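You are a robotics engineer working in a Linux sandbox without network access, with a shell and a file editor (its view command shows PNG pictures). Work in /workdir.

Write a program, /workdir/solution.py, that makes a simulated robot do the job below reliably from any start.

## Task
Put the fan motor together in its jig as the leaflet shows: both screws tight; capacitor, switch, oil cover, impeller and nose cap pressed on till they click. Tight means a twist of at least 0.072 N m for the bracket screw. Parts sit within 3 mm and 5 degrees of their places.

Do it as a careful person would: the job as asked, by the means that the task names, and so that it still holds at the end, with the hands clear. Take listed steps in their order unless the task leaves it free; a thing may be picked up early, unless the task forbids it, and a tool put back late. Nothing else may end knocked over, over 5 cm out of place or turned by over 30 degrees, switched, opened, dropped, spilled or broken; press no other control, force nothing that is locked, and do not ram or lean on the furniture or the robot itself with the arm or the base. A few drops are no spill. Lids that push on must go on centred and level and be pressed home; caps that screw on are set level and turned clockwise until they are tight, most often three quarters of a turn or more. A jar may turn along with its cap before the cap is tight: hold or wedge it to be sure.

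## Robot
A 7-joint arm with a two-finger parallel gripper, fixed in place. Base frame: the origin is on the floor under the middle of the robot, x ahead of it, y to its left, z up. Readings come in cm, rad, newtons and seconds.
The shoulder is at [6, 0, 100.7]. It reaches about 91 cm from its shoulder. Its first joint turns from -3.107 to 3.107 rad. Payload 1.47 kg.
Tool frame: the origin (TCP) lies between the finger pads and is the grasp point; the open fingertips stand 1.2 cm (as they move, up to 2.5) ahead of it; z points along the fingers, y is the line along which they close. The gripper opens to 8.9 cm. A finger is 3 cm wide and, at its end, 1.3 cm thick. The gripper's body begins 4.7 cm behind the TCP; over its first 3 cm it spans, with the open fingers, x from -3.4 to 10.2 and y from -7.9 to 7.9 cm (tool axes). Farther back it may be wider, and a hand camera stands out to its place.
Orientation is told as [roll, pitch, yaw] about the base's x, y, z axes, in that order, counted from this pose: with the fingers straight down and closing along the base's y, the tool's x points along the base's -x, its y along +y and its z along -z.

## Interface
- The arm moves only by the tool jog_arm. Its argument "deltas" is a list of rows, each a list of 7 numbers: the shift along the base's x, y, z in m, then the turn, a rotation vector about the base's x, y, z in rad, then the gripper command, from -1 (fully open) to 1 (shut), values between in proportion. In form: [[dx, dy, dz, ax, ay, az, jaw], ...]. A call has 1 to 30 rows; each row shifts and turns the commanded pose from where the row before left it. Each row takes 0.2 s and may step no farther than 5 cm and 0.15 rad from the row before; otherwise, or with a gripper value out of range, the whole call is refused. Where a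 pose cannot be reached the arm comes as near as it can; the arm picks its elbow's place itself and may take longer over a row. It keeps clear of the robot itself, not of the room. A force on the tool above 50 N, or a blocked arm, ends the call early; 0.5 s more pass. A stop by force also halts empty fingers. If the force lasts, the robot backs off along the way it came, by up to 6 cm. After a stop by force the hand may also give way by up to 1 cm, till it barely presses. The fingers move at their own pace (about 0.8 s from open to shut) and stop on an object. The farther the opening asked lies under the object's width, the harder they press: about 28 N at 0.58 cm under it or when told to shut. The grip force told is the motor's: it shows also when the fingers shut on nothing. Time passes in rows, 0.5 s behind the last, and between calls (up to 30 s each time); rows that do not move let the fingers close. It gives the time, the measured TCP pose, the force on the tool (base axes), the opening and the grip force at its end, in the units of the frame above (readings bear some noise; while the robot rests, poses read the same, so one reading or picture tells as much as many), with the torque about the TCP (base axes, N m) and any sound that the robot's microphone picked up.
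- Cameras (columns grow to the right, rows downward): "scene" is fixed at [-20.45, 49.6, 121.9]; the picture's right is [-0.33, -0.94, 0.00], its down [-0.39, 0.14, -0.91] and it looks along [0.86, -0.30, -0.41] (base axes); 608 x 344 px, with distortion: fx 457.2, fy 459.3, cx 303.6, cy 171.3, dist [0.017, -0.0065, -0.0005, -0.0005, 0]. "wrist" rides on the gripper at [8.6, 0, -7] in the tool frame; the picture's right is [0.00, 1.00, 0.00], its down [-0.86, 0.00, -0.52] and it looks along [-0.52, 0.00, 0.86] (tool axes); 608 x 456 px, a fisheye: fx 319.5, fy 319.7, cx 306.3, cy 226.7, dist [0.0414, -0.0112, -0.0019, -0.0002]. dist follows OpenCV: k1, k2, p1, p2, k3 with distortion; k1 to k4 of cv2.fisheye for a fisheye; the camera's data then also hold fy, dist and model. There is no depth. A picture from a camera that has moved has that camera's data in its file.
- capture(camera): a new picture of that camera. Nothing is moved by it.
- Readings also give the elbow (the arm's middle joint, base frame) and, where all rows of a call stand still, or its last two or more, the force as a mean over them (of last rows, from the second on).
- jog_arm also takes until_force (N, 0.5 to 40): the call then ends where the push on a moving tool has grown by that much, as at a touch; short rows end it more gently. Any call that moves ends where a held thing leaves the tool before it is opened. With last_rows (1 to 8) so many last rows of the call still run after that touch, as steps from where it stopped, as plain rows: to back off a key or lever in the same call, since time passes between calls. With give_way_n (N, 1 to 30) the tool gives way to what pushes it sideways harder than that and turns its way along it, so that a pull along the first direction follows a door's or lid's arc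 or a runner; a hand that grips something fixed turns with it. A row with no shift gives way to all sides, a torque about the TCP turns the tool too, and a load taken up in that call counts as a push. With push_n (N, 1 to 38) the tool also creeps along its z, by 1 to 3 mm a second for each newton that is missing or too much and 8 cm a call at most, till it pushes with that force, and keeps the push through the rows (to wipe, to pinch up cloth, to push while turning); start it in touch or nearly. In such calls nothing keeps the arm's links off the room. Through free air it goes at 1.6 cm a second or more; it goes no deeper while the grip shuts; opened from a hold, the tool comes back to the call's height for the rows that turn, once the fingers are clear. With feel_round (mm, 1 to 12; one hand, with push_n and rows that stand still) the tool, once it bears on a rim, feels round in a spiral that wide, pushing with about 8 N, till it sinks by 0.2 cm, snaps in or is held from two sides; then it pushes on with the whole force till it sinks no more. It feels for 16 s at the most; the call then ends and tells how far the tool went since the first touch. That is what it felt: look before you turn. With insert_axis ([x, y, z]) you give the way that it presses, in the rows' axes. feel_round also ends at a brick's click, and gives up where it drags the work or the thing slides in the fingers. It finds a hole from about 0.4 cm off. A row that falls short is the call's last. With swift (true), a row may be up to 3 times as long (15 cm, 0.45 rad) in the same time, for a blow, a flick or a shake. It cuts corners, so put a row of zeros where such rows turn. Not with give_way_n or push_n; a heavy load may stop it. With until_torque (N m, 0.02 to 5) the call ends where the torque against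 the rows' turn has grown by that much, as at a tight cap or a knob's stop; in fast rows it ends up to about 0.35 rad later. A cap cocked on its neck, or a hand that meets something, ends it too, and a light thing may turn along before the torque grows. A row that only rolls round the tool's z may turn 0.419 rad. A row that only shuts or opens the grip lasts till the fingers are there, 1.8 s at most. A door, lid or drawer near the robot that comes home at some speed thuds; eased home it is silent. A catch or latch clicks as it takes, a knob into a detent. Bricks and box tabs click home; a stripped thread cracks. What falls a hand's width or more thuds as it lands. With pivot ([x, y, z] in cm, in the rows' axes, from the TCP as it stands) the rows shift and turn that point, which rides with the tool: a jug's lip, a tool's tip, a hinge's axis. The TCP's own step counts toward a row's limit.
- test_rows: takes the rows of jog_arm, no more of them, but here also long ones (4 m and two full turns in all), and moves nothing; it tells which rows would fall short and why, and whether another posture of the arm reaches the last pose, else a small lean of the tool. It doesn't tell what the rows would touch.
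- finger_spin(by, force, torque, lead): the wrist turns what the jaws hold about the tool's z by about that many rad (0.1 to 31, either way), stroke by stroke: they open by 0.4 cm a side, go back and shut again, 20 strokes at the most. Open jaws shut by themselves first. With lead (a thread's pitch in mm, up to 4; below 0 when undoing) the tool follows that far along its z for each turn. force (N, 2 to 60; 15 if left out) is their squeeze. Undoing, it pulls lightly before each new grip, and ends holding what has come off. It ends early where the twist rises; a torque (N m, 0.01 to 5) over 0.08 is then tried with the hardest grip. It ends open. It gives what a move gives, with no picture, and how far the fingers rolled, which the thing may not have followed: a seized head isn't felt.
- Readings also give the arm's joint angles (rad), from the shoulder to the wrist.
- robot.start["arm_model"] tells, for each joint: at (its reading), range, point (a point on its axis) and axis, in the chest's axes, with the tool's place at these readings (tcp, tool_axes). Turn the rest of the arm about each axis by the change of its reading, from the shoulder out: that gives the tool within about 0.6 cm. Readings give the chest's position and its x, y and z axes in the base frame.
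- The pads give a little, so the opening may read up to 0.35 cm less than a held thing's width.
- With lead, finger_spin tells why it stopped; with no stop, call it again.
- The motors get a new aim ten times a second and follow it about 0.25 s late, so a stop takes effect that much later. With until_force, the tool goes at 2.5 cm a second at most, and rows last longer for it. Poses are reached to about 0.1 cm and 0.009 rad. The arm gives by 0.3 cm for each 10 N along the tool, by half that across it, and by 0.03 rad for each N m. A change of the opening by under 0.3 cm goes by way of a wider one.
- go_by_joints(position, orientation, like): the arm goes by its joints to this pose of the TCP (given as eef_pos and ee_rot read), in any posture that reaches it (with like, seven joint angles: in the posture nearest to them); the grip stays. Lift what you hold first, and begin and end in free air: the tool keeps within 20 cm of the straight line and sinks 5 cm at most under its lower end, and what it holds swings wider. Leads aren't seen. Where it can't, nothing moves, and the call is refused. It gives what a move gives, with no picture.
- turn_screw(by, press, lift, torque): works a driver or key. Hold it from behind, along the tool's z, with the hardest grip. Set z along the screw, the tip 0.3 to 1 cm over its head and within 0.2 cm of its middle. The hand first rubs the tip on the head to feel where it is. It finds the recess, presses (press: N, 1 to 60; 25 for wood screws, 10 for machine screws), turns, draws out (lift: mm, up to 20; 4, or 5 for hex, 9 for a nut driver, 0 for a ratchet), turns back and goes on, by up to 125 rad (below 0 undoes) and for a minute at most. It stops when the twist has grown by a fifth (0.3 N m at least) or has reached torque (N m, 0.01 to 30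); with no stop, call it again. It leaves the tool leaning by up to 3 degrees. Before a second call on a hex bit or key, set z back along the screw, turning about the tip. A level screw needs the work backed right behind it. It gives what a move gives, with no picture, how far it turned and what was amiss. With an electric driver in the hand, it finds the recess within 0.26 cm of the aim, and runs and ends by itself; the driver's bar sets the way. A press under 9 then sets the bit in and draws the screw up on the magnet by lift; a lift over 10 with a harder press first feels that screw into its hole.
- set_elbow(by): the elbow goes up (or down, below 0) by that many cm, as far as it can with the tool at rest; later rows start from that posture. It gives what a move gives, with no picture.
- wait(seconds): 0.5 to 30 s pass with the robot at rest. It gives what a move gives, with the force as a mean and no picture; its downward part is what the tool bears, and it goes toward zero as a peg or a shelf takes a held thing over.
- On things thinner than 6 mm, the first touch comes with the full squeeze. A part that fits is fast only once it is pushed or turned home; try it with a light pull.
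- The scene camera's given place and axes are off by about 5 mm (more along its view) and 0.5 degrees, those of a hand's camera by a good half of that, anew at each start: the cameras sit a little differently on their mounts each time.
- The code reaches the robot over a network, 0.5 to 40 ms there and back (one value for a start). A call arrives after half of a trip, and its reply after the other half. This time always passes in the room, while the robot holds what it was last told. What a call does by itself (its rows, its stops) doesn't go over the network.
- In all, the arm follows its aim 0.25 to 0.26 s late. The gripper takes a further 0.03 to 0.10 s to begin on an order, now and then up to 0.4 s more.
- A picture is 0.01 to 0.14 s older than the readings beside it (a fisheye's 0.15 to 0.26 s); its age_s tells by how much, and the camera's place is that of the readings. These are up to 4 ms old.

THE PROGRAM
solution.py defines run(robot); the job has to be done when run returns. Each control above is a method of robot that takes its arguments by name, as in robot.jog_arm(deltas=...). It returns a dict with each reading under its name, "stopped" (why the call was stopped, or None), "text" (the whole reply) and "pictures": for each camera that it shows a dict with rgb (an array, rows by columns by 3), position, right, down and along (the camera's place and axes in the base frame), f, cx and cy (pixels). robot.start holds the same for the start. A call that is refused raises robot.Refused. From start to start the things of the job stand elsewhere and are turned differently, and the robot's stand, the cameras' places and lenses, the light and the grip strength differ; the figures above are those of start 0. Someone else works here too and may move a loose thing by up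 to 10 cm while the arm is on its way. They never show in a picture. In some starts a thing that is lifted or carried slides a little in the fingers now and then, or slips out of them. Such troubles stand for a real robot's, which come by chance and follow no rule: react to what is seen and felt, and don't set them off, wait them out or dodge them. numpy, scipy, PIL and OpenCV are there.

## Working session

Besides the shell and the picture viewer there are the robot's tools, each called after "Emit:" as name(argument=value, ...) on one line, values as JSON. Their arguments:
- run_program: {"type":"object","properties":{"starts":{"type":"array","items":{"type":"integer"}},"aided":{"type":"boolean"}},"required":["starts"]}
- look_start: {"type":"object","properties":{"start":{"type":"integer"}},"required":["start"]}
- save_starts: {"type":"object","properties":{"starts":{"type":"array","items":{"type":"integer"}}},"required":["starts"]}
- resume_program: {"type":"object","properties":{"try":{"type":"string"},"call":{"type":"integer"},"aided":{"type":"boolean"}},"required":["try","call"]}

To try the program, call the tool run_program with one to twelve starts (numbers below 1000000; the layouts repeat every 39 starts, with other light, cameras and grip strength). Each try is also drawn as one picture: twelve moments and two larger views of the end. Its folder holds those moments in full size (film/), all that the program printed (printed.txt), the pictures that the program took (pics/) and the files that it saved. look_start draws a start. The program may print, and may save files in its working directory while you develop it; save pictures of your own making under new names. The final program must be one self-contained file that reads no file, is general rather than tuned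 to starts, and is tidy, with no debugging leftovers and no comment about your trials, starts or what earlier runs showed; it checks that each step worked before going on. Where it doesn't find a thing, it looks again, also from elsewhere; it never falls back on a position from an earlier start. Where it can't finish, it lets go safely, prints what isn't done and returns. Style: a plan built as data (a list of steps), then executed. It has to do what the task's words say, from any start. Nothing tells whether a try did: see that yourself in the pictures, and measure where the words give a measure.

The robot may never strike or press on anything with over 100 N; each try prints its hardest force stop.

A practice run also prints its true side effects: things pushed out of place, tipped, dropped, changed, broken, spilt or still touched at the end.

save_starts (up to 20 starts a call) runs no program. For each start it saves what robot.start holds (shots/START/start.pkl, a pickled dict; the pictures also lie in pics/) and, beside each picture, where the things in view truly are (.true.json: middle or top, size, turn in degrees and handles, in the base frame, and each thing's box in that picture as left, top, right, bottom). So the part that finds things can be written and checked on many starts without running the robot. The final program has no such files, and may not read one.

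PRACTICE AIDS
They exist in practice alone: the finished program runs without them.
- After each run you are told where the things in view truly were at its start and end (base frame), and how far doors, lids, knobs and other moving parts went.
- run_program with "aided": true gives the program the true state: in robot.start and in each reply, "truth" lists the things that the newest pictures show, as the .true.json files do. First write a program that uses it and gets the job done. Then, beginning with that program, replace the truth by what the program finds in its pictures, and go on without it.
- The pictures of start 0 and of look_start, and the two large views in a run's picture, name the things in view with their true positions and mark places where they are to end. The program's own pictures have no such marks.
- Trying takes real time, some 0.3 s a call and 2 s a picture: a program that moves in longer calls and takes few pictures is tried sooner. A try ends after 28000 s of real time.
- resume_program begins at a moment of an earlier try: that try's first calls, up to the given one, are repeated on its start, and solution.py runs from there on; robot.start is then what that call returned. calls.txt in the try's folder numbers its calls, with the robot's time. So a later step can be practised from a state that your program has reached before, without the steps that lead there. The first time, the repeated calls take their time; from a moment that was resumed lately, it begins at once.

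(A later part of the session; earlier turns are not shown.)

Emit:
resume_program(try="039_start42", call=433, aided=true)

```text
start 42: the program ran to its end; ended at 1914 s after 887 calls; force stops 0; side effects: none; picture: runs/041_start42/film.png
truly, at the start (base frame, cm): motor foot bracket middle [17.2, 47.7, 76.8], turned 44.0 degrees; plain bush middle [29.6, 41.0, 74.8], turned -93.0 degrees; wound stator middle [32.5, 52.1, 75.8], turned -18.0 degrees; rotor middle [47.1, 28.0, 79.3], turned 176.0 degrees; shaft spacer middle [46.1, 13.2, 74.5], turned 61.0 degrees; motor top bracket middle [38.8, 58.9, 74.6], turned 122.0 degrees; flanged bush middle [55.9, 13.9, 74.8], turned 103.0 degrees; run capacitor middle [51.7, 33.0, 74.7], turned 50.0 degrees; bracket screw middle [45.0, 51.7, 75.0], turned 1.0 degrees; speed switch middle [48.4, 18.5, 74.7], turned 45.0 degrees; oil cover middle [66.8, 21.6, 74.6], turned -50.0 degrees; fan impeller middle [48.6, 44.0, 75.1], turned -45.0 degrees; nose cap middle [41.8, 15.9, 75.0], turned 18.0 degrees; green cross screwdriver middle [64.5, 31.7, 75.5], turned -45.0 degrees
truly, at the end (base frame, cm): motor foot bracket middle [36.8, 32.2, 78.5], turned -44.0 degrees; wound stator middle [36.7, 32.0, 78.8], turned -43.0 degrees; rotor middle [36.9, 31.8, 81.5], turned -169.0 degrees; shaft spacer middle [36.9, 31.8, 80.6], turned 90.0 degrees; motor top bracket middle [36.9, 31.9, 81.5], turned -44.0 degrees; flanged bush middle [55.9, 13.9, 74.8], turned 103.0 degrees; run capacitor middle [33.6, 28.9, 77.7], turned -44.0 degrees; bracket screw middle [33.9, 34.6, 81.8], turned 26.0 degrees; bracket screw middle [28.9, 40.9, 75.0], turned 60.0 degrees; speed switch middle [39.9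, 35.5, 78.1], turned 136.0 degrees; oil cover middle [66.8, 21.6, 74.6], turned -50.0 degrees; fan impeller middle [48.6, 44.0, 75.1], turned -45.0 degrees; nose cap middle [41.8, 15.9, 75.0], turned 18.0 degrees; green cross screwdriver middle [64.5, 31.7, 75.5], turned -45.0 degrees; protection card middle [22.1, 62.7, 76.3], turned -45.0 degrees; leaflet middle [63.8, 53.8, 87.3], turned -46.0 degrees
first screw: stopped in row 1: the held thing left the tool; the commanded pose is now the measured one
first screw: the first screw is not to be found
first screw: the first screw does not go in
first screw: the first screw does not go in
first screw: there is no way to take the first screw
first screw: there is no way to take the first screw
first screw: there is no way to take the first screw
Stopped: there is no way to take the first screw. Not done: first screw, second screw, flanged bush, oil cover, impeller, nose cap.
```

```bash
cd /workdir; grep ' X \|heard' runs/041_start42/log.txt | sed "s/[][',]//g" | cut -c1-260
```

```text
  483 X level -0.020473432750773846 46
  495 X 21 119
  523 X 0.025 *2(z0.00>0.00 f20) 117
  539 X top 15 0 (-52(z0.32>0.30 F15 w0.00 f17) 65) (-51(z0.01>-0.02 F16 w0.88 f20) 38)
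  555 X top 15 0.5 (-52(z0.00>0.00 F15 w0.89 f13) 37) (-51(z-0.01>0.00 F15 w0.86 f7) 37)
  571 X top 25 0 (-51(z0.02>-0.02 F25 w0.86 f20) 33) (-51(z-0.02>-0.01 F26 w0.90 f19) 27)
  587 X top 25 0.5 (-51(z-0.02>-0.01 F26 w0.91 f14) 26) (-51(z0.02>-0.01 F25 w0.90 f10) 26)
  603 X top 36 0 (-51(z0.01>-0.03 F37 w0.91 f20) 24) (-51(z0.00>-0.03 F35 w0.88 f15) 24)
  619 X top 36 0.5 (-51(z0.00>-0.02 F34 w0.89 f7) 24) (-51(z0.01>-0.03 F36 w0.86 f15) 24)
```

```bash
cd /workdir; ls; ls src dev; wc -l src/*.py
```

```text
dev
pics
runs
shots
solution.py
src
start0
tmp
tools_caps.py
tools_sheet.py
dev:
__pycache__
base.py
build.sh
cal.py
camlib.py
col.py
det.py
ed.py
exp.py
exp_head.py
fake.py
fit1.py
fit2.py
fit3.py
fit4.py
fitlib.py
hold.py
lg.sh
lib.py
par.sh
plan.py
show.py
survey.py
tail.py
vv.py
x1.py
x2.py
x3.py

src:
10_geometry.py
20_kit.py
30_arm.py
35_relief.py
40_view.py
50_fit.py
55_find.py
60_grips.py
70_cell.py
80_work.py
90_plan.py
   247 src/10_geometry.py
   119 src/20_kit.py
   203 src/30_arm.py
    58 src/35_relief.py
   133 src/40_view.py
   137 src/50_fit.py
   161 src/55_find.py
   235 src/60_grips.py
   253 src/70_cell.py
   442 src/80_work.py
    32 src/90_plan.py
  2020 total
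```

```bash
cd /workdir; cat src/80_work.py
```

```text
# ---------------------------------------------------------------- handling parts

@dataclass(frozen=True)
class Step:
    """Puts a part on the motor. Its place is told from another part's axis and from the jig's plate."""
    part: str
    on: str
    place: tuple
    depth: float                # how far above its place it first meets the motor
    drop: float = 0.0           # how far above its place it is let go
    shaft: float = None         # down to this height it follows the rotor's shaft, however that leans
    finish: str = None          # "click" or "tighten"
    snug: float = 0.0           # from this height above its place it takes a push
    straddle: float = 0.0       # the fingers' opening for pressing it


PLATE = TABLE + 1.2
SCREW_TRAVEL, HEAD, TIGHT = 0.5, 0.36, 0.072
STROKE, ASTRIDE = 90 * DEG, 1.7     # the hand's roll in one stroke on a screw, and its opening between strokes
PECKS = np.concatenate([np.zeros((2, 3))] + [radius * ring(np.arange(count) * step * DEG) for radius, count, step in
                                             ((0.06, 3, 120), (0.11, 6, 60), (0.18, 8, 135), (0.26, 9, 160))])


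class Hands:
    """Takes parts, carries them and sets them down."""

    def __init__(self, cell):
        self.cell, self.arm = cell, cell.arm
        self.transfer, self.down = None, EZ     # how the part was taken, and which way was down in the tool's axes

    def site(self, kind, place, without, fits=FITS):
        if kind.reversible and place[2, 2] < -0.5:
            place = place @ pose(kind.middle, turn(np.pi * EY)) @ pose(-kind.middle)
        return Site(kind, place, self.cell.relief(*without), self.arm.chain, fits)

    def pick(self, thing, transfer):
        """Takes a thing as a transfer tells, after a last look from just above it."""
        cell, arm, fit_, width = self.cell, self.arm, transfer.fits[0], transfer.grips.width
        thing.pose, grip = transfer.poses[0], transfer.grip @ pose(fit_.aside * EY)
        arm.grip(fit_.opening(width))
        cell.travel(thing.pose @ grip @ pose(-2.5 * EZ))
        view = cell.view()
        share = fit([thing], [view], cell.others(thing), (0.04, 0.04, 0, 0, 0, 0.02), (5, 4, 3, 3), worth=6)
        if cell.gone(thing, [view]) or share < 0.15:
            raise Trouble(f"the {thing.name} has moved")
        goal = thing.pose @ grip
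        if arm.jog(goal, 0.15, until_force=4) and norm(arm.tool[:3, 3] - goal[:3, 3]) > 0.15:
            raise Trouble(f"the fingers met something beside the {thing.name}")
        arm.trim(goal, 0.06, 2)
        hold = inverse(arm.tool) @ thing.pose
        hold[1, 3] = inverse(transfer.grip)[1, 3]
        arm.grip(0)
        if not width - 0.45 - 0.7 * transfer.grips.endwise < arm.opening < width + 0.2 or arm.opening < 0.12:
            raise Trouble(f"the fingers did not close on the {thing.name}")
        cell.held, cell.hold, self.transfer, self.down = thing, hold, transfer, -arm.tool[2, :3]
        if arm.jog(shifted(arm.aim, 2.5 * EZ), 0.3, until_force=12):
            raise Trouble(f"the {thing.name} is stuck")
        self.check_hold(0.2 if fit_.aside else 0.05)

    def check_hold(self, doubt=0.05):
        """Looks how the part sits in the fingers: as it did, or slid down between them, or swung round."""
        cell, view = self.cell, self.cell.view()
        thing, tool = cell.held, self.arm.tool
        pinch, across = apply(tool, EZ * (fingertip(self.arm.opening) - 0.5)), tool[:3, 1]

        def tried(slack, down=-EZ, slide=0.0, twist=0.0):
            down = unit(down - across * (down @ across))
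            trial = Thing(thing.name, thing.kind, nudged(tool @ cell.hold, np.r_[down * slide, twist * across], pinch))
            axes = np.c_[cross(across, down), across, down]
            return fit([trial], [view], cell.others(), slack, (6, 5, 4, 3, 3, 3), axes, pinch, 6), trial.pose

        steady = tried((doubt, 0.05, 0.01, 0, 0, 0.015))
        slid = max((tried((0.03, 0.05, 0.3, 0, 0, 0.015), down, slide)
                    for down in (-EZ, tool[:3, :3] @ self.down) for slide in (0.3, 0.7, 1.1)), key=first)
        swung = max((tried((0.1, 0.05, 0.3, 0.01, 0.2, 0.03), -EZ, *start)
                     for start in product((0, 0.5), (-0.5, -0.2, 0.2, 0.5))), key=first)
        share, place = slid if slid[0] > 1.25 * steady[0] else steady
        firm = share > max(0.25, 0.6 * swung[0]) and self.arm.opening > 0.12
        if firm:
            cell.hold, self.down = inverse(tool) @ place, -tool[2, :3]
        return firm

    def height_over(self, place):
        return (self.arm.tool @ self.cell.hold)[2, 3] - place[2, 3]

    def let_go(self, opening):
        """Opens the fingers and draws them back."""
        cell, arm = self.cell, self.arm
        cell.held.pose, cell.held = arm.tool @ cell.hold, None
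        arm.grip(opening)
        arm.jog(arm.aim @ pose(-2.5 * EZ), 0.5)

    def set_down(self, place, opening):
        """Sets the held part on the bench."""
        cell, arm = self.cell, self.arm
        cell.travel(shifted(place, 2 * EZ) @ inverse(cell.hold))
        self.check_hold()
        arm.jog(shifted(place, 0.5 * EZ) @ inverse(cell.hold), 0.3, until_force=4)
        if not arm.jog(shifted(arm.aim, -1.2 * EZ), 0.06, until_force=2.5):
            raise Trouble(f"the {cell.held.name} did not meet the bench")
        self.let_go(opening)

    def set_aside(self):
        """Sets the held part down on a free stretch of the bench: as it can lie, or else as it is held."""
        cell, grips, index = self.cell, self.transfer.grips, np.array([self.transfer.index])
        for rests in (None, [(self.arm.tool @ inverse(self.transfer.grip))[:3, :3]]):
            for sites in spare_sites(cell.held.kind, cell.relief(), self.arm.chain, rests=rests):
                cost, which, fit_, site = min(((*site.best(grips, index)[:, 0], site) for site in sites),
                                              key=first, default=(np.inf, 0, 0, None))
                if cost < np.inf:
                    return self.set_down(site.poses[int(which)], FITS[int(fit_)].opening(grips.width))
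        raise Trouble(f"there is no place to put the {cell.held.name} down")

    def push(self, force, depth):
        """Pushes down with a force, by a depth at most. Returns how far the hand sank."""
        before = self.arm.tool[2, 3]
        self.arm.jog(shifted(self.arm.aim, -EZ * (depth + 0.03 * force)), 0.06, until_force=force)
        return before - self.arm.tool[2, 3]

    def lower(self, path, step):
        """Lowers the held part along a path of its poses, feeling round wherever it bears too early."""
        cell, arm, end, clicks = self.cell, self.arm, path[-1], self.arm.clicks
        tools = [place @ inverse(cell.hold) for place in path]
        if not step.drop:
            tools.append(shifted(tools[-1], -0.45 * EZ))
        heights = [tool[2, 3] for tool in tools][::-1]
        offset, centre, lowest, pecks = 0 * EZ, 0 * EZ, np.inf, 0
        arm.jog(tools[0], 0.3, until_force=4)
        arm.trim(tools[0])
        while pecks < len(PECKS):
            ahead = [tool for tool in tools if tool[2, 3] < arm.aim[2, 3] - 0.02]
            touched = any(arm.jog(shifted(tool, offset), 0.08, until_force=3) for tool in ahead)
            height = self.height_over(end)
            if step.snug and height < step.snug and arm.clicks == clicks:
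                if self.push(9, height + 0.2) > 0.17 or height < 0.25:
                    if arm.clicks == clicks:
                        self.push(20, self.height_over(end) + 0.4)
                    if arm.clicks > clicks or step.shaft is not None:
                        return
                    break
            if not touched or height < 0.17 or arm.clicks > clicks:
                return
            if height < lowest - 0.25:
                centre, lowest, pecks = offset, height, 0
            rise = 0.3 if step.snug else 0.18
            offset, pecks, z = centre + PECKS[pecks], pecks + 1, arm.tool[2, 3] + rise
            again = pose([np.interp(z, heights, [tool[i, 3] for tool in tools][::-1]) for i in (0, 1)] + [z], tools[0][:3, :3])
            arm.jog(shifted(arm.aim, rise * EZ))
            arm.jog(shifted(again, offset))
            arm.trim(shifted(again, offset), 0.035, 1)
        raise Trouble(f"the {step.part} does not go in")

    def upright_pose(self, point, opening, without, bearings):
        """A pose for the upright hand with its fingertips at a point, with the most room round it."""
        tools = pose(point + EZ * fingertip(opening), aimed(np.array(bearings), 0.0))
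        joints, strain = self.arm.chain.strains(tools)
        room = sum(self.cell.relief(*without).headroom(tools, hand_points(opening), margin) > -0.25 for margin in (0, 0.3, 0.8))
        merit = np.where(np.abs(joints[:, 6]) < 2.1, room - 0.2 * strain, -9)
        if merit.max() < 0.5:
            raise Trouble("the hand has no room over the motor")
        return tools[merit.argmax()]

    def press(self, thing, step, seat):
        """Presses a part from above till it clicks. Tells whether it did."""
        arm, clicks, opening = self.arm, self.arm.clicks, step.straddle
        skin = thing.kind.shape.skin(0.1)
        top = apply(seat, EZ * skin[np.abs(skin[:, 1]) >= opening / 2, 2].max())
        bearings = heading(self.cell.things["foot bracket"].pose) + np.arange(4) * 90 * DEG
        goal = self.upright_pose(top, opening, [thing, self.cell.things["rotor"]][:1 + (not opening)], bearings)
        arm.grip(opening)
        self.cell.travel(shifted(goal, (thing.pose[2, 3] - seat[2, 3] + 1.5) * EZ))
        arm.trim(arm.aim)
        arm.jog(shifted(goal, -0.5 * EZ), 0.08, until_force=3)
        for force in (18, 28, 38):
            if arm.clicks == clicks:
                self.push(force, thing.pose[2, 3] - seat[2, 3] + 0.3)
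                arm.jog(shifted(arm.tool, 0.3 * EZ))
        arm.jog(shifted(arm.aim, 2 * EZ))
        return arm.clicks > clicks

    def feel(self, goal, opening):
        """Brings the fingertips down near a pose till they touch. Returns how far above the pose's they are then."""
        arm = self.arm
        arm.grip(opening)
        arm.jog(shifted(goal, 0.4 * EZ), 0.3, until_force=3)
        if not arm.jog(shifted(goal, -0.7 * EZ), 0.05, until_force=2.5):
            raise Trouble("the fingertips feel nothing")
        return arm.tool[2, 3] - goal[2, 3] + fingertip(ASTRIDE) - fingertip(opening)

    def wind(self, start, strokes):
        """Turns a screw by some strokes of the fingertips, and then tries it. Tells whether it resists."""
        arm = self.arm
        for trial in range(3):
            arm.jog(start)
            arm.trim(start)
            if not trial:
                arm.ratchet(STROKE, strokes)
            arm.grip(0)
            stopped = 0.45 < arm.opening < 1.1 and arm.jog(start @ pose(yaw=STROKE), until_torque=TIGHT)
            arm.grip(ASTRIDE)
            if not stopped:
                return False
        return True

    def tighten(self, screw):
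        """Turns a screw till it resists. Tells whether it does, with its head down on the bracket."""
        cell, arm, bracket = self.cell, self.arm, self.cell.things["top bracket"]
        spot = np.r_[screw.pose[:2, 3], apply(bracket.pose, 1.33 * EZ)[2]]
        middle = self.upright_pose(spot, ASTRIDE, [screw], heading(bracket.pose) + np.array([0, np.pi]))
        arm.grip(ASTRIDE + 0.6)
        cell.travel(shifted(middle, 1.5 * EZ))
        for _ in range(9):
            arm.trim(arm.aim)
            level = self.feel(middle, ASTRIDE + 0.6)
            if level > 0.35:
                raise Trouble(f"the fingers do not come down beside the {screw.name}")
            start = shifted(middle, (level + 0.04) * EZ) @ pose(yaw=-STROKE / 2)
            arm.jog(shifted(middle, (level + 0.2) * EZ))
            arm.grip(ASTRIDE)
            tight = self.wind(start, 6) and self.wind(start, 3)
            arm.jog(shifted(arm.aim, 0.3 * EZ))
            arm.jog(shifted(middle, 1.5 * EZ))
            if tight:
                head = self.feel(shifted(middle, (level + 0.6) * EZ), 0.1) + 0.6
                arm.jog(shifted(middle, 1.5 * EZ))
                if head < HEAD + 0.12:
                    return True
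        return False


# ---------------------------------------------------------------- the assembly

class Assembly:
    """Carries out steps, each till it is seen to be done."""

    def __init__(self, robot):
        self.cell = Cell(robot)
        self.arm, self.hands = self.cell.arm, Hands(self.cell)
        self.shunned, self.clicked = {}, set()      # grips that failed, and parts that were heard to click

    def seat(self, step):
        things = self.cell.things
        yaw = heading(things["jig" if step.on == "jig" else "foot bracket"].pose)
        return pose((*things[step.on].pose[:2, 3], PLATE), yaw=yaw) @ pose(step.place)

    def path(self, step, axes):
        """A part's poses on its way down to where it is let go."""
        seat, heights = self.seat(step), [step.depth + 0.35, step.drop]
        if step.shaft is not None:
            heights[1:1] = [h for h in (step.shaft, step.shaft - 0.4) if h > step.drop]
        path = []
        for height in heights:
            place = seat[:3, 3] + height * EZ
            if step.shaft is not None and height >= step.shaft:
                foot, axis = self.cell.things["rotor"].pose[:3, [3, 2]].T
                place = foot + axis * (place[2] - foot[2]) / axis[2]
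            path.append(pose(place, axes))
        return path

    def plan(self, thing, step, without=()):
        """The next transfer for a part, as if some things were not there, and whether it ends on the motor."""
        start = self.hands.site(thing.kind, thing.pose, [thing, *without], FITS + DRAWING_FITS)
        seat = self.hands.site(thing.kind, shifted(self.seat(step), step.drop * EZ), [thing, *without])
        return plan_transfer(thing.kind, start, seat, self.shunned.get(thing.name, ()))

    def plan_removal(self, thing, avoided):
        """A transfer that takes a thing to a free stretch of the bench, away from some points."""
        start = self.hands.site(thing.kind, thing.pose, [thing], FITS + DRAWING_FITS)
        for sites in spare_sites(thing.kind, self.cell.relief(), self.arm.chain, avoided):
            best = Transfer()
            for site in sorted(sites, key=lambda site: abs(site.poses[0, 2, 2] - start.poses[0, 2, 2]))[:12]:
                found = best_transfer(thing.kind, start, site, best.cost - 0.3, self.shunned.get(thing.name, ()))
                best = found if found.grips else best
            if best.grips:
                return best
        return Transfer()

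    def obstacle(self, thing, step, cost):
        """A loose thing whose removal makes a part's transfer possible or much easier, or None."""
        cell, spots = self.cell, np.array([thing.middle, self.seat(step)[:3, 3]])
        near = [(norm((other.middle - spots)[:, :2]).min() - 0.5 * other.kind.size, other) for other in cell.loose
                if other is not thing and other.kind in FACES]
        near = [other for gap, other in sorted(near, key=first) if gap < 12]
        if not near or self.plan(thing, step, near)[0].cost > min(cost - 1.5, 99):
            return None
        movable = []
        for other in near[:5]:
            if self.plan_removal(other, spots).grips:
                movable.append(other)
                if self.plan(thing, step, [other])[0].cost < min(cost - 1.5, 99):
                    return other
        return movable[0] if movable and cost == np.inf else None

    def carry_aside(self, thing, transfer):
        self.take(thing, transfer)
        self.hands.set_down(transfer.poses[1], transfer.fits[1].opening(transfer.grips.width))

    def take(self, thing, transfer):
        try:
            self.hands.pick(thing, transfer)
        except Trouble:
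            self.shunned.setdefault(thing.name, []).append(transfer.grip)
            raise

    def fetch(self, step):
        """Makes the next move that brings a part nearer to its place. Tells whether it was put there."""
        cell = self.cell
        thing = cell.locate(step.part)
        for other in [other for other in cell.loose if other is not thing and cell.gone(other, cell.seen)]:
            cell.locate(other.name)
        seat, bare = self.seat(step), Relief(cell.bench, cell.room.leaflet)
        obstacle = next((other for other in cell.loose if other is not thing and norm(other.middle - seat[:3, 3]) < 16
                         and bare.adding([other]).headroom(seat, thing.kind.shape.skin(0.3), 0.3) < 0), None)
        transfer, direct = (Transfer(), False) if obstacle else self.plan(thing, step)
        if not obstacle and transfer.cost > 4.5:
            obstacle = self.obstacle(thing, step, transfer.cost)
        if obstacle:
            avoided = np.array([thing.middle, seat[:3, 3]])
            thing = cell.locate(obstacle.name)
            transfer, direct = self.plan_removal(thing, avoided), False
        if not transfer.grips:
            transfer, direct = self.plan_removal(thing, [thing.middle]), False
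        if not transfer.grips:
            raise Trouble(f"there is no way to take the {thing.name}")
        if not direct:
            self.carry_aside(thing, transfer)
            return False
        self.take(thing, transfer)
        self.put_on(thing, step, transfer)
        return True

    def put_on(self, thing, step, transfer):
        """Brings the held part down on its place and lets it go."""
        cell, arm, hands = self.cell, self.arm, self.hands
        path = self.path(step, transfer.poses[1][:3, :3])
        cell.travel(shifted(path[0], 1.2 * EZ) @ inverse(cell.hold))
        if not hands.check_hold():
            raise Trouble(f"the {thing.name} does not sit in the fingers as it should")
        clicks = arm.clicks
        hands.lower(path, step)
        if arm.clicks > clicks:
            self.clicked.add(thing)
        hands.let_go(transfer.fits[1].opening(transfer.grips.width))

    def inspect(self, step):
        """Looks at the motor from two sides. Returns how far above its place the step's part sits, or None."""
        cell, thing = self.cell, self.cell.things[step.part]
        seat, earlier = self.seat(step), [t for t in cell.fitted if t is not thing]
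        views = cell.look_round(apply(seat, thing.kind.middle), 19, without=[thing, *earlier])
        if earlier:
            foot, before = earlier[0], earlier[0].pose
            fit([foot], views, cell.others(), (0.15, 0.15, 0, 0, 0, 0.03))
            for part in earlier[1:]:
                part.pose = foot.pose @ inverse(before) @ part.pose
                if part.kind is ROTOR:
                    fit([part], views, cell.others(), (0.03, 0.03, 0, 0.05, 0.05, 0), (6, 4, 3, 2, 1.5, 1), about=part.pose[:3, 3])
                else:
                    fit([part], views, cell.others(), (0.05, 0.05, 0, 0, 0, 0.01), (2, 1.5, 1))
        seat, trials = self.seat(step), []
        spin = heading(thing.pose) if not thing.kind.folds else heading(seat) + np.round(
            (heading(thing.pose) - heading(seat)) * thing.kind.folds / (2 * np.pi)) * 2 * np.pi / thing.kind.folds
        for height in np.arange(-SCREW_TRAVEL * (step.finish == "tighten"), step.depth + 0.3, 0.5):
            trial = Thing(thing.name, thing.kind, pose(seat[:3, 3] + height * EZ, yaw=spin))
            share = fit([trial], views, cell.others(thing), (0.15, 0.15, 0.3, 0.05, 0.05, 0.05), (5, 4, 3, 2, 1.5, 1))
            trials.append((share * colour_match(trial, views, cell.others(thing)), trial))
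        score, trial = max(trials, key=first)
        cell.seen = views
        if score < 0.12:
            return None
        thing.pose = trial.pose
        off = inverse(seat) @ thing.pose
        askew = norm(off[:2, 3]) > 0.3 or off[2, 2] < np.cos(8 * DEG)
        return None if askew else off[2, 3]

    def finish(self, step):
        """Checks a part that has been let go on the motor and makes it fast. Tells whether it is done."""
        cell, thing = self.cell, self.cell.things[step.part]
        height = self.inspect(step)
        if height is None or height > max(0.35, step.snug):
            if thing in cell.fitted:
                cell.fitted.remove(thing)
            return False
        if thing not in cell.fitted:
            cell.fitted.append(thing)
        if thing.kind is not ROTOR and height < 0.35:
            thing.pose = pose((*thing.pose[:2, 3], self.seat(step)[2, 3]), yaw=heading(thing.pose))
        if step.finish == "click" and (thing not in self.clicked or height > 0.35):
            if self.hands.press(thing, step, self.seat(step)):
                self.clicked.add(thing)
            return False
        if step.finish == "tighten":
            if not self.hands.tighten(thing):
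                return False
            thing.pose = shifted(self.seat(step), -SCREW_TRAVEL * EZ)
        return True

    def recover(self):
        """Frees the hand after trouble."""
        cell, arm = self.cell, self.arm
        arm.call("wait", seconds=1.0)
        if cell.held and arm.opening > 0.12:
            self.hands.set_aside()
            return
        if cell.held:
            place = arm.tool @ cell.hold
            cell.held.pose = shifted(place, -EZ * cell.relief().headroom(place, cell.held.kind.shape.skin(0.3)))
            cell.held = None
        arm.grip(arm.opening + 0.8)
        arm.jog(arm.aim @ pose(-2 * EZ), 0.5)

    def carry_out(self, step):
        cell, troubles = self.cell, 0
        for _ in range(14):
            try:
                if troubles and cell.held:
                    self.recover()
                thing = cell.things.get(step.part)
                if (thing in cell.fitted or self.fetch(step)) and self.finish(step):
                    return
            except Trouble as trouble:
                troubles += 1
                print(f"{step.part}: {trouble}")
                if troubles > 6:
                    raise
                if not cell.held:
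                    self.recover()
        raise Trouble(f"the {step.part} will not stay in its place")

    def stand_clear(self):
        """Puts down what the hand holds and takes the hand away from the bench."""
        cell, arm = self.cell, self.arm
        if cell.held:
            with suppress(Trouble):
                self.recover()
        with suppress(Trouble):
            if cell.held:
                arm.jog(shifted(arm.aim, -EZ * ((arm.tool @ cell.hold)[2, 3] - TABLE)), 0.2, until_force=3)
                self.hands.let_go(arm.opening + 0.8)
            if cell.room:
                cell.travel(cell.bench @ pose((-2, -6, 24), aimed(90 * DEG, 0.0)))
```

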